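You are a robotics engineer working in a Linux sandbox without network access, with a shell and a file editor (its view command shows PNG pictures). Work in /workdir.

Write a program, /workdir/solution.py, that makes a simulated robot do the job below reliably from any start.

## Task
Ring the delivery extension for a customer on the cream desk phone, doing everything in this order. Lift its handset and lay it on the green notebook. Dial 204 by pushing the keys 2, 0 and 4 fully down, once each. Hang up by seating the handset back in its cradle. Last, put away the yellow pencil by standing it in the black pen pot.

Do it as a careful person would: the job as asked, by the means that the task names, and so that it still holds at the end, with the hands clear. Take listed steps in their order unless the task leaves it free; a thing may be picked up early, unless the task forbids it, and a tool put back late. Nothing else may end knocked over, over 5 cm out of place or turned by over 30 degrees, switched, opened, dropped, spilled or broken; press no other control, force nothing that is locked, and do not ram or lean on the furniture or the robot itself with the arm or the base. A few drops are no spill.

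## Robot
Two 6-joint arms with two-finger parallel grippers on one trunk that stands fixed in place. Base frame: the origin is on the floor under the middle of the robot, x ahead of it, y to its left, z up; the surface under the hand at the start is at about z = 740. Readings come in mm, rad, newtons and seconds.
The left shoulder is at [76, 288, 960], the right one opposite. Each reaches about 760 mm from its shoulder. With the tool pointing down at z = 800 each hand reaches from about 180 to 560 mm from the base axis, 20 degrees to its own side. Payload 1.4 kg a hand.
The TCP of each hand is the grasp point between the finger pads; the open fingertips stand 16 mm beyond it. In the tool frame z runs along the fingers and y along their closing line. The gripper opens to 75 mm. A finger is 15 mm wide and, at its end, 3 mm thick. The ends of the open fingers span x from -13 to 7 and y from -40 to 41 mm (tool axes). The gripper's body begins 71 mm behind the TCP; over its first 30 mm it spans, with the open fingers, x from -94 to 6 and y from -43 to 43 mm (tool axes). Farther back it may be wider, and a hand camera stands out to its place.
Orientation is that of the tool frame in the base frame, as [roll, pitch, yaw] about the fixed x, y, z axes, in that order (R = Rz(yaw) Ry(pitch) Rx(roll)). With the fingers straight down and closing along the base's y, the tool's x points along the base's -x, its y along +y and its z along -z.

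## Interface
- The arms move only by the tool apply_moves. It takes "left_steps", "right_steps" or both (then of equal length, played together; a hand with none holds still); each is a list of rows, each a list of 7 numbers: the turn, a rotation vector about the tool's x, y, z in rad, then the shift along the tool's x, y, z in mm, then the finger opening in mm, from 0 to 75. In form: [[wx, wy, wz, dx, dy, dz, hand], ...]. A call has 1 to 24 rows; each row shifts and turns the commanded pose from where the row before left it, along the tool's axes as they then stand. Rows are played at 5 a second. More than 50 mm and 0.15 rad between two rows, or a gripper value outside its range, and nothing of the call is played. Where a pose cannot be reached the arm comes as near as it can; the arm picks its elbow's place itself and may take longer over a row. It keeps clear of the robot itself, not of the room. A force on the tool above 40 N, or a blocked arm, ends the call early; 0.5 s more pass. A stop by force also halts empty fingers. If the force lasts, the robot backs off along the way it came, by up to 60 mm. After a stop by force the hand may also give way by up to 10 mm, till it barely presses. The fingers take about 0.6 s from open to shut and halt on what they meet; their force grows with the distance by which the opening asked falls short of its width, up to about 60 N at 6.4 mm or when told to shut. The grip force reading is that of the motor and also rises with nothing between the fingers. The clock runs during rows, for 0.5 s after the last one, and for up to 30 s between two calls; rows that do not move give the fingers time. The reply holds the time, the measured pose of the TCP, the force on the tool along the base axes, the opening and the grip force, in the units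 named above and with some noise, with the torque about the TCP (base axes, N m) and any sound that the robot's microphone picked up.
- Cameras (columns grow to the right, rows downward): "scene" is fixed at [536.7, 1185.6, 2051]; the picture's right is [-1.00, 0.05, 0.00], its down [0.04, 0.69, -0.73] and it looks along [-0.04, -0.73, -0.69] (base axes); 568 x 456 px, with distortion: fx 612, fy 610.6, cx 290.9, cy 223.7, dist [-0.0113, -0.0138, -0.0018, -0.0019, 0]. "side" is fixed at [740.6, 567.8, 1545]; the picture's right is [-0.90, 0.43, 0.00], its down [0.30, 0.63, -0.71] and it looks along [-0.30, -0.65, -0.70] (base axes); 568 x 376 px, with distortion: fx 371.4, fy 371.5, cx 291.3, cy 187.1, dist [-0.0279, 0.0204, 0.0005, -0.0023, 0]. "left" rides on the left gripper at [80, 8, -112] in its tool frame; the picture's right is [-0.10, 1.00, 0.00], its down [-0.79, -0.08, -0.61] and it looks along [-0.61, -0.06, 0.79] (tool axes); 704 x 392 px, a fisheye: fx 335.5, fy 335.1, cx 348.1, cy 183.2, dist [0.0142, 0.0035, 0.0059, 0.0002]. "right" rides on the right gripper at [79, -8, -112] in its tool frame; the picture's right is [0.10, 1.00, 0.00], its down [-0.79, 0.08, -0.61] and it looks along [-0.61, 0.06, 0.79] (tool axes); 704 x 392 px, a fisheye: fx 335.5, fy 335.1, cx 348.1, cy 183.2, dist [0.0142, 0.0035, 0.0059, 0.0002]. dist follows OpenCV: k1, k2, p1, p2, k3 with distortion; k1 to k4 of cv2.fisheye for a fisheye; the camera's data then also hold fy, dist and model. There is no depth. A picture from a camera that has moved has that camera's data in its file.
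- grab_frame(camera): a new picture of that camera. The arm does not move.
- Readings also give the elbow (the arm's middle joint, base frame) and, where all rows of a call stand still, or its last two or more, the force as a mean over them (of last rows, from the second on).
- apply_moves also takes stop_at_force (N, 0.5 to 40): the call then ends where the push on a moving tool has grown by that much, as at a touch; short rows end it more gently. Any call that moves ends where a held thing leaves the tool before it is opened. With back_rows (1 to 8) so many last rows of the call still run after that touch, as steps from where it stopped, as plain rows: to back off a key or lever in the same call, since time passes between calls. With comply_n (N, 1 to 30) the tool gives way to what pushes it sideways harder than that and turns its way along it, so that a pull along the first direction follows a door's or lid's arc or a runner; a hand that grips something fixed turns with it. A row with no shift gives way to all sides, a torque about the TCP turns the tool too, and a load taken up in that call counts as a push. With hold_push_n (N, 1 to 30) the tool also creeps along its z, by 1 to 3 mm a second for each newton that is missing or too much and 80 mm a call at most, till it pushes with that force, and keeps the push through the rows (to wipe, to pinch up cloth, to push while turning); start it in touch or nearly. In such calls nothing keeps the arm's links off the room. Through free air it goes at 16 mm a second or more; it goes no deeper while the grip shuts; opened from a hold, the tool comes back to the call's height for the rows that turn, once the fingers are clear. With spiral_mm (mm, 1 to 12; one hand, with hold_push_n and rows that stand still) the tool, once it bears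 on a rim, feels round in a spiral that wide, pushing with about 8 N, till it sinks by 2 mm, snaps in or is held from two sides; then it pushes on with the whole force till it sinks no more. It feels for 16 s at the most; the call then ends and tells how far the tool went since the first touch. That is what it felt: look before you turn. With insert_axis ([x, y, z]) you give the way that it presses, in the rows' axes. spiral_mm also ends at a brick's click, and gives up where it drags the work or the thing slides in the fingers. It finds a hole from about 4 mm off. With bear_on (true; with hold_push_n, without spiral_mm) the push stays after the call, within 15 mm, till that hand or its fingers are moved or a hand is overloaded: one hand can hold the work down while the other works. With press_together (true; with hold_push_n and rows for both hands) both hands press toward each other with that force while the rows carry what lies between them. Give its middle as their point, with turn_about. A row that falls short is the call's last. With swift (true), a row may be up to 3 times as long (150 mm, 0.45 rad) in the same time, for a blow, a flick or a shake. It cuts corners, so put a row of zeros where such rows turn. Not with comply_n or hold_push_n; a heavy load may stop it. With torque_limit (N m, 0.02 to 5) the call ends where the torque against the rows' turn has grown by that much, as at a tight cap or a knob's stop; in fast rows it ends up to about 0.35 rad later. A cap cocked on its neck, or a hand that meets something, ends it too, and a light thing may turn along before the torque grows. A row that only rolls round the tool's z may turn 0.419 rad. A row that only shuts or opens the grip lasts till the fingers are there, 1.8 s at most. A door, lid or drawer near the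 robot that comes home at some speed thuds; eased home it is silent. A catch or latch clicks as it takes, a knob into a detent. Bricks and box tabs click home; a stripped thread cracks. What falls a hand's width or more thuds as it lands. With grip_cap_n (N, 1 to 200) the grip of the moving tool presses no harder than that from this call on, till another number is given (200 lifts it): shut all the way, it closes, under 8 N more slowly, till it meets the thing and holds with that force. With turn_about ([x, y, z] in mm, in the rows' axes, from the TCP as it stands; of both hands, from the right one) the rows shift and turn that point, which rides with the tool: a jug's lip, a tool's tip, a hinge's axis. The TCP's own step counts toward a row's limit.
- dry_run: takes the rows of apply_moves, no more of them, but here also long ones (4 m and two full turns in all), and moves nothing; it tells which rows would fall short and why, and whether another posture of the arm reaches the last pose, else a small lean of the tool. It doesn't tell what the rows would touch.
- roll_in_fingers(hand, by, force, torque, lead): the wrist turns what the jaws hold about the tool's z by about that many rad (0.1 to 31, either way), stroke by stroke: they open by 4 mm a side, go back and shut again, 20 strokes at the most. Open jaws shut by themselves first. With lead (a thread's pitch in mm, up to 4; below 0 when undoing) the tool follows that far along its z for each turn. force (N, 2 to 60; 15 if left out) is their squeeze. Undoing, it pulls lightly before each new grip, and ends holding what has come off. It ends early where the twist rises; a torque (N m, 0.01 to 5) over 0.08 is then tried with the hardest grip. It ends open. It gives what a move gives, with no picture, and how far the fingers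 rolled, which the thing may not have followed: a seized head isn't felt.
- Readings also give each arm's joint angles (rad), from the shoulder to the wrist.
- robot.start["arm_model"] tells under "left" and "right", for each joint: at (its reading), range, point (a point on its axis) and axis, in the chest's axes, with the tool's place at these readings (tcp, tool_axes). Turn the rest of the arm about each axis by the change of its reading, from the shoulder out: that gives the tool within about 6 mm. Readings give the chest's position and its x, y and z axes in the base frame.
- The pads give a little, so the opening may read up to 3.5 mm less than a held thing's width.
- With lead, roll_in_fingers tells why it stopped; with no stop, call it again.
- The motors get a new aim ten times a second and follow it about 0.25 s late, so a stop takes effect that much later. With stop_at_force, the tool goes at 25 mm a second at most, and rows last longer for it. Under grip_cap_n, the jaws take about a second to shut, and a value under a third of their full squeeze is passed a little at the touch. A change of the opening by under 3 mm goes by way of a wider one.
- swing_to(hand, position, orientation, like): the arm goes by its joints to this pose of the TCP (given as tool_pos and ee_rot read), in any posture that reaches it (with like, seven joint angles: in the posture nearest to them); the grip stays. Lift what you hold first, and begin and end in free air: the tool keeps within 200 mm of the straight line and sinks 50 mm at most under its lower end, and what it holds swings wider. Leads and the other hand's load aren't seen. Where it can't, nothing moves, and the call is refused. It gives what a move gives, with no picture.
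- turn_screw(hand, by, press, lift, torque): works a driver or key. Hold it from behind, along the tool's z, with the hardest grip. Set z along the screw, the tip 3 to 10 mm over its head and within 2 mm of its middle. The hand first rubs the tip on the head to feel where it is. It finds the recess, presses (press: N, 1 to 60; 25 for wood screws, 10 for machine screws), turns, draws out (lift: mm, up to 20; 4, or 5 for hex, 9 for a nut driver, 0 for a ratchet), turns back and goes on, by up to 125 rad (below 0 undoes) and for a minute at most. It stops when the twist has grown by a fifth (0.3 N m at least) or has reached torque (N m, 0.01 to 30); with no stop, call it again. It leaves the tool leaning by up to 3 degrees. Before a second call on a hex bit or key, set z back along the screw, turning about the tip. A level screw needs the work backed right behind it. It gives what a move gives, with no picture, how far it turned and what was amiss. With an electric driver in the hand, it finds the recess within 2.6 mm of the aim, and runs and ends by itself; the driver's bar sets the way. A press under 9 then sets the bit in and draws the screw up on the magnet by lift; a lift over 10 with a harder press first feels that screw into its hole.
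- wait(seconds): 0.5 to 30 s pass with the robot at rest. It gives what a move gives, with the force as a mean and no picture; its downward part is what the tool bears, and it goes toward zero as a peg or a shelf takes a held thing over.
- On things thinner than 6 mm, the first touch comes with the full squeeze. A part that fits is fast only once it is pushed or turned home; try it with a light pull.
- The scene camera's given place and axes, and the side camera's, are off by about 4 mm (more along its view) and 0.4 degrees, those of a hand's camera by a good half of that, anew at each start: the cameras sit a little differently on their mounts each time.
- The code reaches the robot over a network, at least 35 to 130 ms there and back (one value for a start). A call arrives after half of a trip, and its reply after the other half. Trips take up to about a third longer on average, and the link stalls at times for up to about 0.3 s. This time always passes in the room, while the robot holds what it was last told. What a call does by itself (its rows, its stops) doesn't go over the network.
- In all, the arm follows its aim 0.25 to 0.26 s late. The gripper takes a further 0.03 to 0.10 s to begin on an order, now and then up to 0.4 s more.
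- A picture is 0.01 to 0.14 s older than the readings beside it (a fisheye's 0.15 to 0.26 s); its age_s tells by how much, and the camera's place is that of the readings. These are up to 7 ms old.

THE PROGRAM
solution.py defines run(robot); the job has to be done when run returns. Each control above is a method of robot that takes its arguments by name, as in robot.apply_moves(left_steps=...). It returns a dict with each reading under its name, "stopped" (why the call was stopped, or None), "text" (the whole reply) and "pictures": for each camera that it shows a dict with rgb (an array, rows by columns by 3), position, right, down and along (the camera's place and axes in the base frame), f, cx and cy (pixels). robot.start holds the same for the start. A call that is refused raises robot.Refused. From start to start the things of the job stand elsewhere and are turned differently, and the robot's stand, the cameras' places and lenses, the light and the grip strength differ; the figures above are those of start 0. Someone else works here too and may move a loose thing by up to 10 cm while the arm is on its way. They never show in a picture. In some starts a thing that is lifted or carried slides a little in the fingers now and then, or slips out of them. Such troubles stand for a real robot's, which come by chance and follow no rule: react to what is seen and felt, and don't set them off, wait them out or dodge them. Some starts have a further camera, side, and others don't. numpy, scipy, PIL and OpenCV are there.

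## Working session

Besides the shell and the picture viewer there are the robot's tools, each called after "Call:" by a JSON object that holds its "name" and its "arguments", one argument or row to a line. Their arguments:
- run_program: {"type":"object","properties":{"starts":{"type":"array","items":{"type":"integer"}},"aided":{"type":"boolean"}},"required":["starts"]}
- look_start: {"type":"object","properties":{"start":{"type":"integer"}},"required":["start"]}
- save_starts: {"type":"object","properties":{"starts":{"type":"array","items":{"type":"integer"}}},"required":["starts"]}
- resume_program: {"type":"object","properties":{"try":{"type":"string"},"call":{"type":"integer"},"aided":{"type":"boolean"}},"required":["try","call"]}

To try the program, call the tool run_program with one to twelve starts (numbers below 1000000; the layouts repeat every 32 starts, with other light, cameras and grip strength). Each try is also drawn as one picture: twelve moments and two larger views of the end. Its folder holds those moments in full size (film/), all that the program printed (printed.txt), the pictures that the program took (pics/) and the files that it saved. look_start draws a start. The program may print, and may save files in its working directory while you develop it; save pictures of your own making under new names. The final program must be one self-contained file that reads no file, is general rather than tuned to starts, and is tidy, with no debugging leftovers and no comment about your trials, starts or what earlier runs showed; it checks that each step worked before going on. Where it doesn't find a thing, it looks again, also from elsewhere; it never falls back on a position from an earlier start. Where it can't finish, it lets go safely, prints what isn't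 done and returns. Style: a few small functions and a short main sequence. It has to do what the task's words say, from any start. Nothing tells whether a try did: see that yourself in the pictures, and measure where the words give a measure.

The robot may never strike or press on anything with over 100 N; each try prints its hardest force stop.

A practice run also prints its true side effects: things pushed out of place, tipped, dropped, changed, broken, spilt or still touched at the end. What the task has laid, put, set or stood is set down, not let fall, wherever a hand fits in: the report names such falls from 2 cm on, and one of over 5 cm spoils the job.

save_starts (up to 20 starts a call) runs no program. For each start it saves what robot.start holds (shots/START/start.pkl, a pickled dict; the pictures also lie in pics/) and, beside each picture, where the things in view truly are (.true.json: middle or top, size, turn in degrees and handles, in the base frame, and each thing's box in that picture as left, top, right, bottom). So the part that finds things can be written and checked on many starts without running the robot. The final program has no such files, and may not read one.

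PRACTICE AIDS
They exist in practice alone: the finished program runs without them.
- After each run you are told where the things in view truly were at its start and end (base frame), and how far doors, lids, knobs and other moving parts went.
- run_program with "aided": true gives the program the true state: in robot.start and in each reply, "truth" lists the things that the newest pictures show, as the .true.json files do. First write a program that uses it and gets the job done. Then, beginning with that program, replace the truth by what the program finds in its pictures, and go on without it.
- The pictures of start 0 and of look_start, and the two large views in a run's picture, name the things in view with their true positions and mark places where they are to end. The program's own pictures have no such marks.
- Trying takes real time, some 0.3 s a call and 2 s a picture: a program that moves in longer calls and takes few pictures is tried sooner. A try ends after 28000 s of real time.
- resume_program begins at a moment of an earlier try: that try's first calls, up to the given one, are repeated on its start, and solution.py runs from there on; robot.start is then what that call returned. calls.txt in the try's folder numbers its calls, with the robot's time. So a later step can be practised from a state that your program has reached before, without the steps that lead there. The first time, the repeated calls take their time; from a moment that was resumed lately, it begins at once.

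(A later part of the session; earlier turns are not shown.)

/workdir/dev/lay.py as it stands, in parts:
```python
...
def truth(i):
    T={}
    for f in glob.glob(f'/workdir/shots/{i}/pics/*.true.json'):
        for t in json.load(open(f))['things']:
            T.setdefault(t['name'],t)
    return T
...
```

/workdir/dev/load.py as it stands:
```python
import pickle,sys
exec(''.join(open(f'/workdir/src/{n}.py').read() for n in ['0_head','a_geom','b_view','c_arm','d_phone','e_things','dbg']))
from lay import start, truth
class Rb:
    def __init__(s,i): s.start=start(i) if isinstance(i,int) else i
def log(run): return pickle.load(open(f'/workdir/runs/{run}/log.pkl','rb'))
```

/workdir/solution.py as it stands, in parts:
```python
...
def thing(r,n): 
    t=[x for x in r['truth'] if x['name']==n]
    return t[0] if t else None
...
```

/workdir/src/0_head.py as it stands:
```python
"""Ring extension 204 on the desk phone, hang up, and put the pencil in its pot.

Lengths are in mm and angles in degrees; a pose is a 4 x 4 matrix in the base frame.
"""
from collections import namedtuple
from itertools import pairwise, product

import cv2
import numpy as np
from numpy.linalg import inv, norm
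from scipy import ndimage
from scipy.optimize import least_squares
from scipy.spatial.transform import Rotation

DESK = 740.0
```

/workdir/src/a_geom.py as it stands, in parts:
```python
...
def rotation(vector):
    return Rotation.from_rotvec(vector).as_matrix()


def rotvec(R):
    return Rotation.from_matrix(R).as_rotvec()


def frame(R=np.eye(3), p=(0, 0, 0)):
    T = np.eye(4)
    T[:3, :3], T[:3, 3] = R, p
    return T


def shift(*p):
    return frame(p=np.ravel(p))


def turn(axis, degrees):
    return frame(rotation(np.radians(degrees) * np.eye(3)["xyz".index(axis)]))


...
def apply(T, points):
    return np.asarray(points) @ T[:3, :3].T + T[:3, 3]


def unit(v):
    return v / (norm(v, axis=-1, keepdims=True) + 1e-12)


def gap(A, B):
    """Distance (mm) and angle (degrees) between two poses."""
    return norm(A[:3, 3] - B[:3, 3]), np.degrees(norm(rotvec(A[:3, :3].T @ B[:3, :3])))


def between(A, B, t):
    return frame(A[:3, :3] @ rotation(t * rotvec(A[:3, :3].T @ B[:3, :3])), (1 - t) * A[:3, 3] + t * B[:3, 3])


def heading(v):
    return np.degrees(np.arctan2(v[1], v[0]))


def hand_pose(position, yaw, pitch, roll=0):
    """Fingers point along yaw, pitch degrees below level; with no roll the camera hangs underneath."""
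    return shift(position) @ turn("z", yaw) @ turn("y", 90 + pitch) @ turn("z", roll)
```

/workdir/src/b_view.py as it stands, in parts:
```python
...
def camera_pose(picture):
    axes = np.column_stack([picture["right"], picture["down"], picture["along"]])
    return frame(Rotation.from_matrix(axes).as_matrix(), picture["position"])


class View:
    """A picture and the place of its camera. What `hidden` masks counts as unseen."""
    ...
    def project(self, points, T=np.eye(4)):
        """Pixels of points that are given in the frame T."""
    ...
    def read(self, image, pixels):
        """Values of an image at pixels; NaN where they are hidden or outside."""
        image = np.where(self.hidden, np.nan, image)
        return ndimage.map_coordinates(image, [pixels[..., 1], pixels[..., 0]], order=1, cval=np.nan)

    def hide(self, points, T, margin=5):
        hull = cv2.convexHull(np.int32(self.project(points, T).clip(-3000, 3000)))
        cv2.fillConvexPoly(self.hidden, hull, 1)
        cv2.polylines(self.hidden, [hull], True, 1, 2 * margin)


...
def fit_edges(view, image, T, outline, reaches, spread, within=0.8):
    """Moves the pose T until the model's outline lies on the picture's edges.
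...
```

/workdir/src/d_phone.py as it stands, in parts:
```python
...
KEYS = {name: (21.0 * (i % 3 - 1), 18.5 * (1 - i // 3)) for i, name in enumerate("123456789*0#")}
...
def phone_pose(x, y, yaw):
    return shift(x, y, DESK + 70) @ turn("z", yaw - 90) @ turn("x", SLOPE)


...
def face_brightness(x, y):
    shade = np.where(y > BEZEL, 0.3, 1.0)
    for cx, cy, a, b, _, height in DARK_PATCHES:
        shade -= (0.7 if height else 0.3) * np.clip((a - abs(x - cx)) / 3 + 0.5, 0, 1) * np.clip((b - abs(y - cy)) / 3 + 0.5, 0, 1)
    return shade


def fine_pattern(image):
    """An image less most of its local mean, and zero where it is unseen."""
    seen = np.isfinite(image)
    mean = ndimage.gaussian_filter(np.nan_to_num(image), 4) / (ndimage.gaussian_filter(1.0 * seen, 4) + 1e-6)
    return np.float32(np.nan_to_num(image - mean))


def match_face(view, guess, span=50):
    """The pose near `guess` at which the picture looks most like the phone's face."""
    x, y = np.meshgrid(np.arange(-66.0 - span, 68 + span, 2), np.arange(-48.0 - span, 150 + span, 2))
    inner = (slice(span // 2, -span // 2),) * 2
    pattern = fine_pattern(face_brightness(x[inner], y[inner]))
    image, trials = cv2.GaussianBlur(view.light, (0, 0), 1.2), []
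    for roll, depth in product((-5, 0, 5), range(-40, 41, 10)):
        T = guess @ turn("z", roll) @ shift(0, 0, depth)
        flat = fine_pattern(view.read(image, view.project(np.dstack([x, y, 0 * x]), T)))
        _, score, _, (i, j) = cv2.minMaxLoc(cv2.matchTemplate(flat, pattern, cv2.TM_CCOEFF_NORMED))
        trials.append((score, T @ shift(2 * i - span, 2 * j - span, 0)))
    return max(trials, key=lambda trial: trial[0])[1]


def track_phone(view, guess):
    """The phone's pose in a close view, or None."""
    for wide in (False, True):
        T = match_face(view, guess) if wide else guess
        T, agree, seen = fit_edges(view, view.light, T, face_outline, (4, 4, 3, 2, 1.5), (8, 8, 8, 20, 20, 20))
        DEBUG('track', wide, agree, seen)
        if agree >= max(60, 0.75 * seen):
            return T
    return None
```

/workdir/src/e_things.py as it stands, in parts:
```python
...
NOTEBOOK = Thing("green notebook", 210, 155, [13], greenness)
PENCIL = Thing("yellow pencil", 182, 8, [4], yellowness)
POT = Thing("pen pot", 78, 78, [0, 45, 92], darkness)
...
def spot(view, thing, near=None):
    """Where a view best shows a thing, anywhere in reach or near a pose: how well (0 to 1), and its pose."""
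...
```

```bash
cd /workdir; cat > src/c_arm.py <<'E'
# ---------------------------------------------------------------- arms

JOINTS = [0, 1, 3, 4, 5, 6]
SLACK = np.array([4.5, 10, 8, 7, 5.5, 6]) / 1000  # rad by which friction lets each joint trail its aim
TIP = np.array([1.0, 0.0, 16.0])
FINGER = np.array([(x, y, z) for z, back, thick in [(16, -5, 3), (-15, -25, 8), (-45, -55, 18), (-71, -94, 24)]
                   for x in (back, 7) for y in (0, thick)])
UP = np.array([0.0, 0.0, 1.0])


class Unfinished(Exception):
    """A step that could not be done."""


class Arm:
    """One arm. Its poses are true ones: the readings, corrected by what its camera has seen."""

    def __init__(self, robot, side, readings):
        self.robot, self.side, self.readings = robot, side, readings
        model, chest = robot.start["arm_model"][side], np.array(robot.start["chest position"])
        self.zero, self.limits, self.axes = (np.array(model[k])[JOINTS] for k in ("at", "range", "axis"))
        self.pivots = np.array(model["point"])[JOINTS] + chest
        self.tool = frame(Rotation.from_matrix(np.transpose(model["tool_axes"])).as_matrix(), model["tcp"] + chest)
        self.mount = inv(self.read_pose()) @ camera_pose(robot.start["pictures"][side])
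        self.offsets, self.base, self.sightings = np.zeros(6), np.zeros(3), []
        self.lead, self.pressing, self.opening = np.zeros(6), False, 75.0
        self.shoulder, self.phone = self.pivots[0], None

    def reading(self, name):
        return np.array(self.readings[f"{self.side}_{name}"])

    def read_pose(self):
        return frame(Rotation.from_euler("xyz", self.reading("ee_rot")).as_matrix(), self.reading("tool_pos"))

    def joints(self):
        return self.reading("joint angles")[JOINTS]

    def chain(self, q):
        """The tool's pose, and each joint's pivot and axis, at the joint angles q."""
        T, pivots, axes = np.eye(4), [], []
        for pivot, axis, R in zip(self.pivots, self.axes, rotation(self.axes * (q - self.zero)[:, None])):
            pivots.append(apply(T, pivot))
            axes.append(T[:3, :3] @ axis)
            T = T @ frame(R, pivot - R @ pivot)
        return T @ self.tool, np.array(pivots), np.array(axes)

    def true_pose(self, q):
        return shift(self.base) @ self.chain(q + self.offsets)[0]

    def pose(self):
        q = self.joints()
        return self.true_pose(q) @ inv(self.chain(q)[0]) @ self.read_pose()

    def solve(self, goal, q=(0, 0.3, 1.6, 0.6, 1.6, 0)):
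        """The joint readings that come nearest to a true pose, and by how much they miss it."""
        q = np.array(q)
        low, high = self.limits.T + [[0.02, 0.02, 0.3, 0.02, 0.1, 0.02]] * np.array([[1], [-1]])
        for _ in range(40):
            T, pivots, axes = self.chain(q + self.offsets)
            miss = np.r_[goal[:3, 3] - self.base - T[:3, 3], 200 * rotvec(goal[:3, :3] @ T[:3, :3].T)]
            if norm(miss) < 0.02:
                break
            jacobian = np.vstack([np.cross(axes, T[:3, 3] - pivots).T, 200 * axes.T])
            pull = jacobian.T @ miss
            jacobian[:, (q <= low) & (pull < 0) | (q >= high) & (pull > 0)] = 0
            step = np.linalg.solve(jacobian.T @ jacobian + 50 * np.eye(6), jacobian.T @ miss)
            q = np.clip(q + step * min(1, 0.4 / (abs(step).max() + 1e-9)), low, high)
            if abs(step).max() < 1e-5:
                break
        return q, norm(miss)

    def reaches(self, *goals):
        return all(self.solve(goal)[1] < 0.5 for goal in goals)

    def bearing(self, point):
        return heading(point - self.shoulder)

    def play(self, rows, **options):
        rows = [[*map(float, row), float(self.opening)] for row in rows]
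        self.readings.update(self.robot.apply_moves(**{f"{self.side}_steps": rows}, **options))
        return self.readings["stopped"]

    def rows_through(self, aims):
        rows = []
        for A, B in pairwise(self.chain(q)[0] for q in aims):
            distance, angle = gap(A, B)
            parts = int(max(distance / 48, angle / 8.3)) + 1
            for i in range(parts):
                step = inv(between(A, B, i / parts)) @ between(A, B, (i + 1) / parts)
                rows.append(np.r_[rotvec(step[:3, :3]), step[:3, 3]])
        return rows

    def move(self, goal, step=35):
        """Goes straight to a pose, `step` mm a row, leading each joint by its slack. Tells why it stopped early."""
        start = self.pose()
        distance, angle = gap(start, goal)
        path = [self.solve(start, self.joints())[0]]
        for t in np.linspace(0, 1, int(max(distance, 5 * angle) / step) + 2)[1:]:
            path.append(self.solve(between(start, goal, t), path[-1])[0])
        leads = SLACK * np.clip(np.diff(path, axis=0) / 0.0015, -1, 1)
        lead = self.lead if self.pressing else np.clip(self.lead, -SLACK, SLACK)
        aims = [path[0] + lead, path[0] + leads[0], *(path[1:] + leads)]
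        rows, self.lead, self.pressing = self.rows_through(aims), np.zeros(6), False
        for i in range(0, len(rows), 24):
            if self.play(rows[i:i + 24]):
                return self.readings["stopped"]
        self.lead = aims[-1] - self.solve(self.pose(), path[-1])[0]
        return None

    def settle(self, goal, within=1.2, step=35):
        """Moves to a pose and makes up for sag."""
        for _ in range(5):
            stopped = self.move(goal, step)
            distance, angle = gap(self.pose(), goal)
            DEBUG_MOVE(self, distance, angle)
            if stopped or max(distance, 2 * angle) < within:
                break
        return stopped

    def creep(self, start, way, reach, step=1.5):
        """Inches on from a pose along a direction; yields after each step how far the tool lags behind."""
        for depth in np.arange(step, reach, step):
            if self.move(shift(way * depth) @ start):
                return
            lag = depth - way @ (self.pose() - start)[:3, 3]
            self.pressing = lag > 2
            yield lag

    def touch(self, start, way, reach, give=4.5):
        """Inches on until something holds the tool up. Tells whether anything did."""
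        return any(lag > give for lag in self.creep(start, way, reach, 2))

    def grip(self, opening):
        self.opening = opening
        self.play(np.zeros((3, 6)))
        return self.reading("opening")

    def gripper(self, opening):
        """The corners of the two fingers, in the tool's frame."""
        return [(FINGER + [0, opening / 2, 0]) * [1, side, 1] for side in (1, -1)]

    def look(self):
        """A picture from the hand at rest, with the gripper masked out."""
        self.readings.update(self.robot.wait(seconds=0.5))
        tool = self.pose()
        view = View(self.robot.grab_frame(camera=self.side)["pictures"][self.side], tool @ self.mount)
        for finger, i in product(self.gripper(self.reading("opening")), range(0, len(FINGER) - 4, 4)):
            view.hide(finger[i:i + 8], tool)
        view.hidden[int(view.project(np.array([7.0, 0, -58]), tool)[1]):] = 1
        DEBUG_VIEW(self, view)
        return view

    def viewpoint(self, point, distance, yaw, pitch):
        """The pose from which the camera sees a point just above the fingertips."""
        hand = hand_pose((0, 0, 0), yaw, pitch)
        return shift(point - apply(hand @ self.mount, distance * unit(np.array([0, -0.2, 1])))) @ hand

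    def rise(self, height=300):
        """Goes straight up until the tool is that high over the desk."""
        missing = DESK + height - self.pose()[2, 3]
        if missing > 20:
            self.move(shift(missing * UP) @ self.pose())

    def park(self):
        self.rise(240)
        self.move(hand_pose(self.shoulder * [1, 1.05, 0] + [230, 0, DESK + 350], 0, 50))

    def calibrate(self, seen, height, upward):
        """Fits the joints' offsets to the sightings of a thing of known height and tilt. Returns its pose anew."""
        q, in_hand = self.joints(), inv(self.pose()) @ seen
        self.sightings.append((q, inv(self.true_pose(q)) @ seen, norm(in_hand[:3, 3]) / 250 + 0.7))
        home = self.solve(hand_pose(self.shoulder + [340, 0, -35], 0, 90))[0]
        spread = np.r_[np.radians([1, 1, 1, 5, 2, 2]), 30, 30, 30]

        def misses(x):
            self.offsets, self.base = np.split(x * spread, [6])
            out = [x, (self.true_pose(home) - self.chain(home)[0])[:3, 3] / 6]
            for q, sighting, doubt in self.sightings[-12:]:
                T = self.true_pose(q) @ sighting
                out.append(np.r_[np.degrees(T[:2, :3] @ upward) / 0.5, (T[2, 3] - height) / 2.5] / doubt)
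            return np.concatenate(out)

        misses(least_squares(misses, np.r_[self.offsets, self.base] / spread, loss="soft_l1", f_scale=2).x)
        return self.pose() @ in_hand


E
python3 - <<'E'
import re
s=open('/workdir/src/d_phone.py').read()
a=s.index('def fine_pattern')
s=s[:a]+'''def fine_pattern(image):
    """An image less most of its local mean, and zero where it is unseen."""
    seen = np.isfinite(image)
    mean = ndimage.gaussian_filter(np.nan_to_num(image), 3) / (ndimage.gaussian_filter(1.0 * seen, 3) + 1e-6)
    return np.float32(np.nan_to_num(image - mean))


def match_face(view, planes, across, along, cell=3):
    """The place in one of the planes that looks most like the phone's face: how much so, and its pose."""
    i, j = int(across / cell), int(along / cell)
    x, y = np.meshgrid(np.arange(-22 - i, 23 + i) * cell, np.arange(-16 - j, 50 + j) * cell)
    pattern = fine_pattern(face_brightness(x[j:-j, i:-i], y[j:-j, i:-i]))
    image, trials = cv2.GaussianBlur(view.light, (0, 0), 1.0), []
    for T in planes:
        flat = fine_pattern(view.read(image, view.project(np.dstack([x, y, 0 * x]), T)))
        _, score, _, at = cv2.minMaxLoc(cv2.matchTemplate(flat, pattern, cv2.TM_CCOEFF_NORMED))
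        trials.append((score, T @ shift((at[0] - i) * cell, (at[1] - j) * cell, 0)))
    return max(trials, key=lambda trial: trial[0])


def search_phone(view):
    """The phone's rough pose in a view from afar, or None."""
    planes = [turn("z", yaw) @ phone_pose(ahead, 0, 0) for yaw in range(-60, 61, 10) for ahead in range(450, 851, 33)]
    score, T = match_face(view, planes, 550, 90)
    DEBUG("search phone", score, T[:3, 3], heading(-T[:3, 2]))
    return T if score > 0.3 else None


def track_phone(view, guess):
    """The phone's exact pose in a close view, or None."""
    planes = [guess @ turn("z", roll) @ shift(0, 0, depth) for roll in (-5, 0, 5) for depth in range(-60, 61, 10)]
    for wide in (False, True):
        T = match_face(view, planes, 90, 90)[1] if wide else guess
        T, agree, seen = fit_edges(view, view.light, T, face_outline, (4, 4, 3, 2, 1.5), (8, 8, 8, 20, 20, 20))
        DEBUG("track", wide, agree, seen)
        if agree >= max(60, 0.75 * seen):
            return T
    return None


def see_phone(arm):
    """Looks at the phone, and corrects both its pose and the arm's. Returns the view, or None."""
    view = arm.look()
    T = track_phone(view, arm.phone)
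    if T is None:
        return None
    arm.phone = arm.calibrate(T, DESK + 70, phone_pose(0, 0, 0)[2, :3])
    view.pose = arm.pose() @ arm.mount
    DEBUG_PHONE(arm, view)
    return view


def find_phone(arm):
    """Seeks the phone from afar, then looks at it closely."""
    arm.rise(240)
    for aside, yaw in [(0.8, 0), (1, 35), (0.4, -25), (0.6, 10)]:
        side = np.sign(arm.shoulder[1])
        arm.move(hand_pose([290, aside * arm.shoulder[1], DESK + 340], side * yaw, 52))
        arm.phone = search_phone(arm.look())
        if arm.phone is not None:
            middle = apply(arm.phone, [0, 45, 0])
            distance = max(280, norm((middle - arm.shoulder)[:2]) - 380)
            arm.move(arm.viewpoint(middle, distance, arm.bearing(middle), 62))
            if view := see_phone(arm):
                return view
    raise Unfinished("the phone was not found")


def close_in(arm, stages):
    """Goes through poses that are given in the phone's frame, seeing the phone anew at each."""
    for _ in range(4):
        for stage in stages:
            expected = inv(arm.phone)
            arm.settle(arm.phone @ stage, 2.5)
            tool = arm.pose()
            view = see_phone(arm)
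            if view is None or gap(expected @ tool, inv(arm.phone) @ arm.pose())[0] > 20:
                break
        else:
            return view
        if view is None:
            arm.move(arm.pose() @ shift(0, 0, -80))
            find_phone(arm)
    raise Unfinished("the phone could not be kept in sight")


def read_display(arm, view):
    x, y = np.meshgrid(np.arange(-48.0, 52), np.arange(80.0, 134))
    return view.read(view.light, view.project(np.dstack([x, y, 0 * x + 2]), arm.phone))


def likeness(a, b):
    """How alike two readings of the display are, from -1 to 1."""
    seen = np.isfinite(a + b)
    return np.corrcoef(a[seen], b[seen])[0, 1] if seen.mean() > 0.2 else np.nan


'''
open('/workdir/src/d_phone.py','w').write(s)
E
cat >> src/e_things.py <<'E'
def overviews(arm):
    """Views of the desk, one after the other: from the fixed cameras, then from the hand."""
    for camera in ("scene", "side"):
        if camera in arm.robot.start["pictures"]:
            yield View(arm.robot.grab_frame(camera=camera)["pictures"][camera])
    for x, y in [(400, 0.4), (400, -0.2), (400, 1.1), (560, 0.7), (560, 0)]:
        point = np.array([x, y * arm.shoulder[1], DESK])
        arm.move(arm.viewpoint(point, 450, arm.bearing(point), 100))
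        yield arm.look()


def inspect(arm, thing, guess):
    """Looks down on a thing from close by. Returns its pose, or None."""
    for _ in range(3):
        arm.move(arm.viewpoint(guess[:3, 3], 430, arm.bearing(guess[:3, 3]), 105))
        score, pose = spot(arm.look(), thing, guess)
        DEBUG_THING("inspect", thing, score, pose)
        if score < 0.35:
            return None
        if score > 0.6 and gap(pose, guess)[0] < 45:
            return pose
        guess = pose
    return None


def find(arm, thing):
    arm.rise()
    for view in overviews(arm):
        score, guess = spot(view, thing)
        DEBUG_THING("overview", thing, score, guess)
        if score > 0.28 and (pose := inspect(arm, thing, guess)) is not None:
            return pose
    raise Unfinished(f"the {thing.name} was not found")


E
cat > src/dbg.py <<'E'
import pickle
np.set_printoptions(precision=1, suppress=True, linewidth=170)
LOG=[]; VIEWS=[]; STATE={'truth':{}, 'n':0, 'moves':[]}
NAMES={'green notebook':'notebook','yellow pencil':'pencil','pen pot':'pen pot','handset':'coaching phone handset'}
def DEBUG(*a):
    print('[%d]'%STATE['n'],*[round(float(x),2) if isinstance(x,(float,np.floating)) else x for x in a])
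def DEBUG_MOVE(arm,d,a): STATE['moves'].append((STATE['n'],round(float(d),1),round(float(a),1)))
def DEBUG_VIEW(arm,view):
    VIEWS.append(dict(n=STATE['n'],side=arm.side,picture=view.picture,pose=view.pose.copy(),hidden=view.hidden.copy(),tool=arm.pose(),phone=arm.phone,truth=dict(STATE['truth']),opening=float(arm.reading('opening'))))
def true_phone():
    t=STATE['truth'].get('coaching phone cradle')
    if t:
        yaw=t['yaw']+90; c=apply(shift(t['top'])@turn('z',yaw),[-32.6,-103,0]); return phone_pose(c[0],c[1],yaw)
def DEBUG_PHONE(arm,view):
    VIEWS[-1].update(pose=view.pose.copy(),tool=arm.pose(),phone=arm.phone)
    P=true_phone()
    DEBUG(arm.side,'offs',np.degrees(arm.offsets),arm.base,'phone',arm.phone[:3,3] if P is None else (arm.phone-P)[:3,3],round(heading(-arm.phone[:3,2]),1))
def DEBUG_THING(tag,thing,score,pose):
    t=STATE['truth'].get(NAMES.get(thing.name))
    DEBUG(tag,thing.name,score,None if pose is None else (pose[:2,3].round().tolist(),round(heading(pose[:3,0]))),t and (t['centre'],t['yaw'],t['tilt']))
def DEBUG_TRUTH(tag,name):
    t=STATE['truth'].get(NAMES.get(name,name)); DEBUG(tag,name,t and (t['centre'],t['yaw'],t['tilt']))
class Spy:
    def __init__(s,r):
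        s.r=r; s.start=r.start; s.Refused=r.Refused; s.note(r.start)
    def note(s,out):
        for t in out.get('truth') or []: STATE['truth'][t['name']]=t
    def __getattr__(s,n):
        def f(**k):
            out=getattr(s.r,n)(**k); STATE['n']+=1; s.note(out)
            LOG.append((n,k,{a:b for a,b in out.items() if a!='pictures' or k.get('camera') in ('scene','side')}))
            extra=[x for x in out['text'].split('\n') if not x.startswith(('time','left_','right_','chest','taken')) and 'joints allow' not in x]
            if extra or out['stopped']: DEBUG('  !',out.get('time'),out['stopped'],extra)
            return out
        return f
def save(): pickle.dump(dict(log=LOG,views=VIEWS,moves=STATE['moves']),open('log.pkl','wb'))
E
cat > src/f_steps.py <<'E'
# ---------------------------------------------------------------- the handset
# Its frame sits under its middle, level with what it rests on, with x toward the earpiece.

CRADLE = shift(-103, 46.5, -3.4) @ turn("z", 90)
GRASPS = [hand_pose([along, 0, 27], 0, pitch) for pitch, along in [(75, 0), (65, 0), (65, -15), (60, -15), (60, -25)]]


def choose(arms, options):
    """The first arm that reaches all the poses of one of its options, with that option's value."""
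    for arm in arms:
        if arm.phone is None:
            find_phone(arm)
        for value, poses in options(arm):
            if arm.reaches(*poses):
                return arm, value
        arm.park()
    raise Unfinished("neither arm reaches")


def resting_pose(arm, notebook, grasp):
    """The handset lengthwise on the notebook, turned as little as may be."""
    natural = heading(-arm.phone[:3, 2]) - 10
    poses = [(notebook @ shift(0, 0, 13) @ turn("z", end + skew), skew) for end in (0, 180) for skew in range(-24, 25, 4)]
    poses.sort(key=lambda p: abs((heading(p[0][:3, 0]) - natural + 180) % 360 - 180) + abs(p[1]) ** 2 / 30)
    return next((T for T, _ in poses if arm.reaches(T @ grasp, shift(60 * UP) @ T @ grasp)), poses[0][0])


def lay_handset(job):
    arm, grasp = choose(job.arms, lambda arm: [(g, [arm.phone @ CRADLE @ shift(0, 0, -8) @ g]) for g in GRASPS])
    notebook = find(arm, NOTEBOOK)
    arm.grip(64)
    arm.move(arm.phone @ CRADLE @ grasp @ shift(0, 0, -130))
    view = close_in(arm, [CRADLE @ grasp @ shift(0, 0, -back) for back in (80, 40)])
    job.idle = read_display(arm, view)
    arm.settle(arm.phone @ CRADLE @ grasp, step=12)
    DEBUG("grip", arm.grip(0), (inv(arm.phone @ CRADLE @ grasp) @ arm.pose())[:3, 3])
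    arm.look()
    for lift in (20, 70):
        arm.move(arm.phone @ CRADLE @ shift(0.25 * lift, 0, lift) @ grasp, lift / 4)
        DEBUG("lift", (inv(arm.phone @ CRADLE) @ arm.pose() @ inv(grasp))[:3, 3], arm.reading("opening"))
    arm.look()
    DEBUG_HELD(arm, grasp)
    rest = resting_pose(arm, notebook, grasp)
    arm.move(shift(90 * UP) @ rest @ grasp, 25)
    arm.settle(shift(45 * UP) @ rest @ grasp, 3, 20)
    DEBUG_THING("hover", NOTEBOOK, *spot(arm.look(), NOTEBOOK, notebook))
    DEBUG_HELD(arm, grasp)
    arm.settle(shift(12 * UP) @ rest @ grasp, 2, 15)
    DEBUG("touch", arm.touch(shift(12 * UP) @ rest @ grasp, -UP, 35), (inv(rest) @ arm.pose() @ inv(grasp))[:3, 3])
    arm.move(arm.pose())
    arm.look()
    DEBUG_HELD(arm, grasp)
    arm.grip(70)
    job.arm, job.grasp, job.rest = arm, grasp, arm.pose() @ inv(grasp)
    arm.move(shift(90 * UP) @ arm.pose(), 20)
    arm.move(arm.viewpoint(job.rest[:3, 3], 400, heading(job.rest[:3, 0]), 110))
    arm.look()
    DEBUG_TRUTH("laid", "handset")
    DEBUG("rest", job.rest[:3, 3], heading(job.rest[:3, 0]))
    arm.park()


def hang_up(job):
    arm, grasp, rest = job.arm, job.grasp, job.rest
    arm.grip(70)
    arm.move(arm.viewpoint(rest[:3, 3], 430, arm.bearing(rest[:3, 3]), 105))
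    arm.look()
    arm.settle(shift(70 * UP) @ rest @ grasp, 2)
    arm.look()
    arm.settle(rest @ grasp, step=15)
    DEBUG("grip", arm.grip(0))
    arm.move(shift(110 * UP) @ rest @ grasp, 20)
    arm.look()
    DEBUG_HELD(arm, grasp)
    arm.move(arm.phone @ CRADLE @ shift(18, 0, 70) @ grasp, 25)
    close_in(arm, [CRADLE @ shift(14, 0, height) @ grasp for height in (45, 22)])
    DEBUG_HELD(arm, grasp)
    seat = arm.phone @ CRADLE
    start = seat @ shift(10, 0, 14) @ grasp
    arm.settle(start, step=10)
    DEBUG("touch", arm.touch(start, -seat[:3, 2], 30), (inv(seat) @ arm.pose() @ inv(grasp))[:3, 3])
    start = shift(1.5 * seat[:3, 2]) @ arm.pose()
    arm.move(start)
    DEBUG("slide", arm.touch(start, -seat[:3, 0], 26), (inv(seat) @ arm.pose() @ inv(grasp))[:3, 3])
    arm.move(arm.pose())
    arm.look()
    DEBUG_HELD(arm, grasp)
    arm.grip(64)
    arm.move(seat @ grasp @ shift(0, 0, -50), 12)
    view = close_in(arm, [CRADLE @ grasp @ shift(0, 0, -70)])
    DEBUG("display", likeness(job.idle, read_display(arm, view)))
    DEBUG_TRUTH("seated", "handset")
    arm.move(seat @ grasp @ shift(0, 0, -130))
    arm.look()
    arm.park()


# ---------------------------------------------------------------- dialling

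NUMBER = "204"
POINTERS = [turn("z", -90) @ turn("x", 180) @ turn("y", lean) @ turn("z", roll) @ shift(-TIP)
            for lean in (0, -10) for roll in (90, -90)]


def press_key(arm, key, pointer):
    """Pushes a key down until it clicks and a little more, and makes sure that the phone took it."""
    def over(height):
        return shift(*KEYS[key], height) @ pointer

    for _ in range(3):
        before = read_display(arm, close_in(arm, [over(20)]))
        arm.settle(arm.phone @ over(6), step=10)
        clicked = False
        for lag in arm.creep(arm.phone @ over(6), -arm.phone[:3, 2], 26):
            DEBUG(" push", lag, (inv(arm.phone @ shift(*KEYS[key], 0)) @ arm.pose() @ shift(TIP))[:3, 3], arm.phone[:3, 2] @ arm.reading("wrist_force"))
            if clicked or lag > 12:
                break
            clicked = "click" in arm.readings["text"]
        arm.move(arm.phone @ over(8), 4)
        DEBUG(" back", (inv(arm.phone @ shift(*KEYS[key], 0)) @ arm.pose() @ shift(TIP))[:3, 3])
        after = read_display(arm, close_in(arm, [over(20)]))
        DEBUG("key", key, clicked, likeness(before, after))
        if clicked or likeness(before, after) < 0.7:
            return
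    raise Unfinished(f"key {key} did not go down")


def dial(job):
    arm, pointer = choose(job.arms[::-1], lambda arm: [
        (p, [arm.phone @ shift(*KEYS[key], -12) @ p for key in NUMBER]) for p in POINTERS])
    arm.grip(0)
    arm.move(arm.phone @ shift(0, 20, 120) @ pointer)
    close_in(arm, [shift(0, 20, 60) @ pointer])
    for key in NUMBER:
        press_key(arm, key, pointer)
    arm.move(arm.phone @ shift(0, 20, 120) @ pointer)
    arm.park()


# ---------------------------------------------------------------- the pencil

def pencil_options(arm, pencil, pot):
    for lean, end in product((24, 15), (0, 180)):
        grasp = turn("z", end) @ hand_pose([56, 0, 2.5], 0, 90 + lean) @ shift(-TIP)
        from_point = shift(91, 0, -3.5) @ turn("z", -end) @ grasp
        for yaw in arm.bearing(pot[:3, 3]) + np.array([0, 25, -25]):
            standing = turn("z", yaw) @ turn("y", -90) @ from_point
            yield (grasp, yaw, from_point), [pencil @ grasp, pencil @ shift(0, 0, 120) @ grasp,
                                             shift(pot[:3, 3]) @ standing, shift(pot[:3, 3] + 150 * UP) @ standing]


def stow_pencil(job):
    arms = sorted(job.arms[::-1], key=lambda arm: 0)
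    pot, pencil = find(arms[0], POT), find(arms[0], PENCIL)
    arm, (grasp, yaw, from_point) = choose(arms, lambda arm: pencil_options(arm, pencil, pot))
    arm.grip(36)
    arm.move(pencil @ shift(0, 0, 220) @ grasp)
    for height in (150, 50):
        arm.settle(pencil @ shift(0, 0, height) @ grasp, 2.5)
        score, seen = spot(arm.look(), PENCIL, pencil)
        DEBUG_THING("near", PENCIL, score, seen)
        pencil = seen if seen[:3, 0] @ pencil[:3, 0] > 0 else seen @ turn("z", 180)
    start = pencil @ shift(0, 0, 12) @ grasp
    arm.settle(start, 1.5, 15)
    DEBUG("touch", arm.touch(start, -UP, 36), (inv(pencil) @ arm.pose() @ inv(grasp))[:3, 3])
    arm.move(arm.pose())
    arm.look()
    DEBUG("grip", arm.grip(0))
    arm.move(shift(40 * UP) @ arm.pose(), 12)
    arm.look()
    DEBUG_HELD(arm, from_point, "pencil")
    arm.rise(270)
    arm.move(arm.viewpoint(pot[:3, 3], 400, heading(-arm.pose()[:3, 0]), 114))
    score, pot = spot(arm.look(), POT, pot)
    DEBUG_THING("over", POT, score, pot)
    DEBUG_HELD(arm, from_point, "pencil")

    def standing(height, lean=0):
        return shift(pot[:3, 3] + height * UP) @ turn("z", yaw) @ turn("y", lean - 90) @ from_point

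    arm.settle(standing(160), 3, 25)
    arm.settle(standing(110), 2, 15)
    arm.look()
    DEBUG_HELD(arm, from_point, "pencil")
    for other in job.arms:
        if other is not arm:
            other.move(other.viewpoint(pot[:3, 3] + 150 * UP, 480, other.bearing(pot[:3, 3]), 75))
            other.look()
    arm.robot.grab_frame(camera="scene")
    arm.settle(standing(20), 2, 10)
    DEBUG("touch", arm.touch(standing(20), -UP, 32), (arm.pose() @ inv(from_point))[:3, 3])
    depth = (arm.pose() @ inv(from_point))[2, 3] - DESK
    arm.move(standing(depth + 1, 12), 10)
    arm.look()
    DEBUG_HELD(arm, from_point, "pencil")
    arm.grip(40)
    arm.move(shift(50 * UP) @ arm.pose() @ shift(0, 0, -70), 15)
    arm.rise()
    arm.move(arm.viewpoint(pot[:3, 3] + 90 * UP, 350, arm.bearing(pot[:3, 3]), 95))
    arm.look()
    DEBUG_TRUTH("stowed", "pencil")
    for arm in job.arms:
        arm.park()


def DEBUG_HELD(arm, grasp, name="handset"):
    T = arm.pose() @ inv(grasp) @ (shift(0, 0, 19.5) if name == "handset" else shift(91, 0, 0))
    DEBUG_TRUTH(f"held {arm.reading('opening')} est {T[:3, 3]} {heading(T[:3, 0]):.0f} {np.degrees(np.arcsin(T[2, 0])):.0f}", name)


def run(robot):
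    robot = Spy(robot)
    readings = dict(robot.start)
    job = SimpleNamespace(arms=[Arm(robot, side, readings) for side in ("left", "right")])
    try:
        for arm in job.arms[::-1]:
            arm.park()
        for step in (lay_handset, dial, hang_up, stow_pencil):
            DEBUG("=====", step.__name__)
            step(job)
    finally:
        save()
E
sed -i 's/^from itertools import pairwise, product/from itertools import pairwise, product\nfrom types import SimpleNamespace/' src/0_head.py
cat > build.sh <<'E'
#!/bin/sh
cd /workdir; cat src/0_head.py src/a_geom.py src/b_view.py src/c_arm.py src/d_phone.py src/e_things.py src/dbg.py src/f_steps.py > solution.py; python3 -c "import ast;ast.parse(open('/workdir/solution.py').read())"; wc -l solution.py
E
chmod +x build.sh; ./build.sh
cd dev; cat > t3.py <<'E'
exec(open('load.py').read())
import time
for i in range(12):
    s=start(i); T=truth(i)
    for cam in ['scene']:
        t0=time.time(); P=search_phone(View(s['pictures'][cam])); print('   ',i,T['coaching phone handset']['centre'],time.time()-t0)
E
python3 t3.py
```

```text
830 solution.py
[0] search phone 0.3 [671.4 -36.  798.5] 0.0
    0 [681.0, 89.0, 856.0] 1.7642781734466553
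[0] search phone 1.0 [861.2 366.  867.5] 0.0
    1 [681.0, 39.0, 856.0] 1.6668949127197266
[0] search phone 0.56 [ 460.4 -429.4  787. ] -40.0
    2 [731.0, 39.0, 856.0] 1.6749272346496582
[0] search phone 0.47 [677.1  27.  805.4] 0.0
    3 [681.0, 139.0, 856.0] 1.6779875755310059
[0] search phone 0.52 [ 712.1 -117.   807.7] 0.0
    4 [731.0, -11.0, 856.0] 1.6701066493988037
[0] search phone 0.48 [661.7   9.  787. ] 0.0
    5 [681.0, 89.0, 856.0] 1.6954913139343262
[0] search phone 1.0 [727.6 587.3 856. ] 20.0
    6 [681.0, 39.0, 856.0] 1.7665786743164062
[0] search phone 0.36 [671.4 -30.  798.5] 0.0
    7 [681.0, 89.0, 856.0] 1.7966113090515137
[0] search phone 1.0 [469.9 842.9 828.4] 30.0
    8 [489.0, 474.0, 856.0] 1.6979610919952393
[0] search phone 0.43 [752.3 432.9 775.5] 60.0
    9 [681.0, 139.0, 856.0] 1.8884027004241943
[0] search phone 1.0 [456.3 829.3 853.7] 40.0
    10 [681.0, 89.0, 856.0] 1.8691439628601074
[0] search phone 0.38 [671.4  15.  798.5] 0.0
    11 [681.0, 139.0, 856.0] 1.9584791660308838
```

```bash
cd /workdir; python3 - <<'E'
s=open('/workdir/src/d_phone.py').read()
s=s.replace('''        _, score, _, at = cv2.minMaxLoc(cv2.matchTemplate(flat, pattern, cv2.TM_CCOEFF_NORMED))
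''','''        energy = cv2.matchTemplate(flat**2 + 0.2, np.ones_like(pattern), cv2.TM_CCORR)
        _, score, _, at = cv2.minMaxLoc(cv2.matchTemplate(flat, pattern, cv2.TM_CCORR) / np.sqrt(energy) / norm(pattern))
''')
open('/workdir/src/d_phone.py','w').write(s)
E
./build.sh; cd dev; python3 t3.py | paste - -
```

```text
831 solution.py
[0] search phone 0.28 [671.4 -36.  798.5] 0.0	    0 [681.0, 89.0, 856.0] 2.001589775085449
[0] search phone 0.35 [659.6 -66.  823.8] 0.0	    1 [681.0, 39.0, 856.0] 1.9489636421203613
[0] search phone 0.47 [721.9 -45.  780.1] 0.0	    2 [731.0, 39.0, 856.0] 1.8274805545806885
[0] search phone 0.45 [677.1  27.  805.4] 0.0	    3 [681.0, 139.0, 856.0] 1.891247272491455
[0] search phone 0.5 [ 712.1 -117.   807.7] 0.0	    4 [731.0, -11.0, 856.0] 1.8642244338989258
[0] search phone 0.45 [661.7   9.  787. ] 0.0	    5 [681.0, 89.0, 856.0] 1.8865652084350586
[0] search phone 0.2 [ 406.3 -262.3  810. ] -30.0	    6 [681.0, 39.0, 856.0] 1.8472743034362793
[0] search phone 0.34 [671.4 -30.  798.5] 0.0	    7 [681.0, 89.0, 856.0] 1.9422850608825684
[0] search phone 0.2 [525.3 585.8 876.6] 60.0	    8 [489.0, 474.0, 856.0] 1.8360042572021484
[0] search phone 0.29 [669.4  24.  796.2] 0.0	    9 [681.0, 139.0, 856.0] 1.9138920307159424
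[0] search phone 0.54 [665.6  -9.  791.6] 0.0	    10 [681.0, 89.0, 856.0] 1.8469047546386719
[0] search phone 0.36 [671.4  15.  798.5] 0.0	    11 [681.0, 139.0, 856.0] 1.8623943328857422
```

Call:
{"name": "run_program", "arguments": {
  "starts": [0],
  "aided": true
}}

```text
start 0: the program crashed; ended at 275 s after 246 calls; force stops 1, the hardest at 40 N; side effects: none; picture: runs/007_start0/film.png
truly, at the start (base frame, mm): coaching phone handset middle [681.0, 89.0, 856.0], turned -90.0 degrees; notebook middle [371.0, 176.0, 746.0], turned 111.0 degrees; coaching phone two key middle [676.0, -14.0, 823.0], slid to 0.0 (shut 0.0, open 2.0); coaching phone zero key middle [641.0, -14.0, 780.0], slid to 0.0 (shut 0.0, open 2.0); coaching phone four key middle [665.0, 7.0, 809.0], slid to 0.0 (shut 0.0, open 2.0); coaching phone cradle top [696.0, 89.0, 844.0], turned -90.0 degrees; pencil middle [350.0, -91.0, 743.0], turned -180.0 degrees; pen pot middle [400.0, -248.0, 787.0], turned 180.0 degrees; ballpoint middle [412.0, -270.0, 805.0], turned -90.0 degrees; ballpoint middle [412.0, -226.0, 805.0], turned -90.0 degrees; sponge middle [560.0, -310.0, 756.0]; mug middle [590.0, -170.0, 787.0], turned 20.0 degrees; ticket card middle [570.0, -480.0, 740.0], turned -87.0 degrees; ink pad middle [714.0, -320.0, 748.0], turned -90.0 degrees; coaching phone speaker key middle [641.0, -69.0, 780.0], slid to 0.0 (shut 0.0, open 2.0); coaching phone mute key middle [658.0, -69.0, 801.0], slid to 0.0 (shut 0.0, open 2.0)
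truly, at the end (base frame, mm): coaching phone handset middle [388.0, 185.0, 772.0], turned -87.0 degrees; notebook middle [371.0, 176.0, 746.0], turned 111.0 degrees; coaching phone two key middle [681.0, -15.0, 823.0], slid to 0.0 (shut 0.0, open 2.0); coaching phone zero key middle [645.0, -14.0, 780.0], slid to 0.0 (shut 0.0, open 2.0); coaching phone four key middle [670.0, 6.0, 809.0], slid to 0.0 (shut 0.0, open 2.0); coaching phone cradle top [704.0, 87.0, 844.0], turned -92.0 degrees; pencil middle [350.0, -91.0, 743.0], turned -180.0 degrees; pen pot middle [400.0, -248.0, 787.0], turned 180.0 degrees; ballpoint middle [412.0, -270.0, 805.0], turned -90.0 degrees; ballpoint middle [412.0, -226.0, 805.0], turned -90.0 degrees; sponge middle [560.0, -310.0, 756.0]
truly, parts that move: coaching phone two key slides from 0 (shut) to 2 (open) mm: 0 at the start, 0 to 1.5 on the way, 0 at the end; coaching phone zero key slides from 0 (shut) to 2 (open) mm: 0 at the start, 0 to 1.5 on the way, 0 at the end; coaching phone four key slides from 0 (shut) to 2 (open) mm: 0 at the start, 0 to 1.3 on the way, 0 at the end; coaching phone speaker key slides from 0 (shut) to 2 (open) mm: 0 at the start, 0 to 0 on the way, 0 at the end; coaching phone mute key slides from 0 (shut) to 2 (open) mm: 0 at the start, 0 to 0 on the way, 0 at the end; coaching phone mail key slides from 0 (shut) to 2 (open) mm: 0 at the start, 0 to 0 on the way, 0 at the end; coaching phone one key slides from 0 (shut) to 2 (open) mm: 0 at the start, 0 to 0 on the way, 0 at the end; coaching phone redial key slides from 0 (shut) to 2 (open) mm: 0 at the start, 0 to 0 on the way, 0 at the end
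; short by 12.0 mm and 0.017 rad)', 'stops so far: 1, the hardest at 40 N']
[231]   ! 258.7 None ['stops so far: 1, the hardest at 40 N']
[232] inspect yellow pencil 0.53 ([574.0, -345.0], 5) ([350.0, -91.0, 743.0], -180.0, 90)
[233]   ! 260.4 None ['right hand out of reach, approached as far as the arm can: row 2 (row 2: joint 4 at its end (1 is at the shoulder); short by 12.0 mm and 0.035 rad)', 'stops so far: 1, the hardest at 40 N']
[234]   ! 261.5 None ['stops so far: 1, the hardest at 40 N']
[235] overview yellow pencil 0.73 ([357.0, -138.0], 88) ([350.0, -91.0, 743.0], -180.0, 90)
[236]   ! 263.6 None ['right hand out of reach, approached as far as the arm can: row 2 (row 2: joint 4 at its end (1 is at the shoulder); short by 7.0 mm and 0.035 rad)', 'stops so far: 1, the hardest at 40 N']
[237]   ! 264.6 None ['stops so far: 1, the hardest at 40 N']
[238] inspect yellow pencil 0.83 ([605.0, -346.0], 0) ([350.0, -91.0, 743.0], -180.0, 90)
[239]   ! 266.6 None ['right hand out of reach, approached as far as the arm can: row 2 (row 2: joint 4 at its end (1 is at the shoulder); short by 13.0 mm and 0.017 rad)', 'stops so far: 1, the hardest at 40 N']
[240]   ! 267.7 None ['stops so far: 1, the hardest at 40 N']
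[241] inspect yellow pencil 0.48 ([355.0, -100.0], 90) ([350.0, -91.0, 743.0], -180.0, 90)
[242]   ! 269.4 None ['right hand out of reach, approached as far as the arm can: row 2 (row 2: joint 4 at its end (1 is at the shoulder); short by 19.0 mm and 0.035 rad)', 'stops so far: 1, the hardest at 40 N']
[243]   ! 270.4 None ['stops so far: 1, the hardest at 40 N']
[244] inspect yellow pencil 0.74 ([355.0, -122.0], 88) ([350.0, -91.0, 743.0], -180.0, 90)
[245]   ! 273.9 None ['stops so far: 1, the hardest at 40 N']
[246]   ! 274.9 None ['stops so far: 1, the hardest at 40 N']
Traceback (most recent call last):
  File "solution.py", line 829, in run
    step(job)
    ~~~~^^^^^
  File "solution.py", line 764, in stow_pencil
    arm, (grasp, yaw, from_point) = choose(arms, lambda arm: pencil_options(arm, pencil, pot))
                                    ~~~~~~^^^^^^^^^^^^^^^^^^^^^^^^^^^^^^^^^^^^^^^^^^^^^^^^^^^^
  File "solution.py", line 626, in choose
    raise Unfinished("neither arm reaches")
<run_path>.Unfinished: neither arm reaches
```

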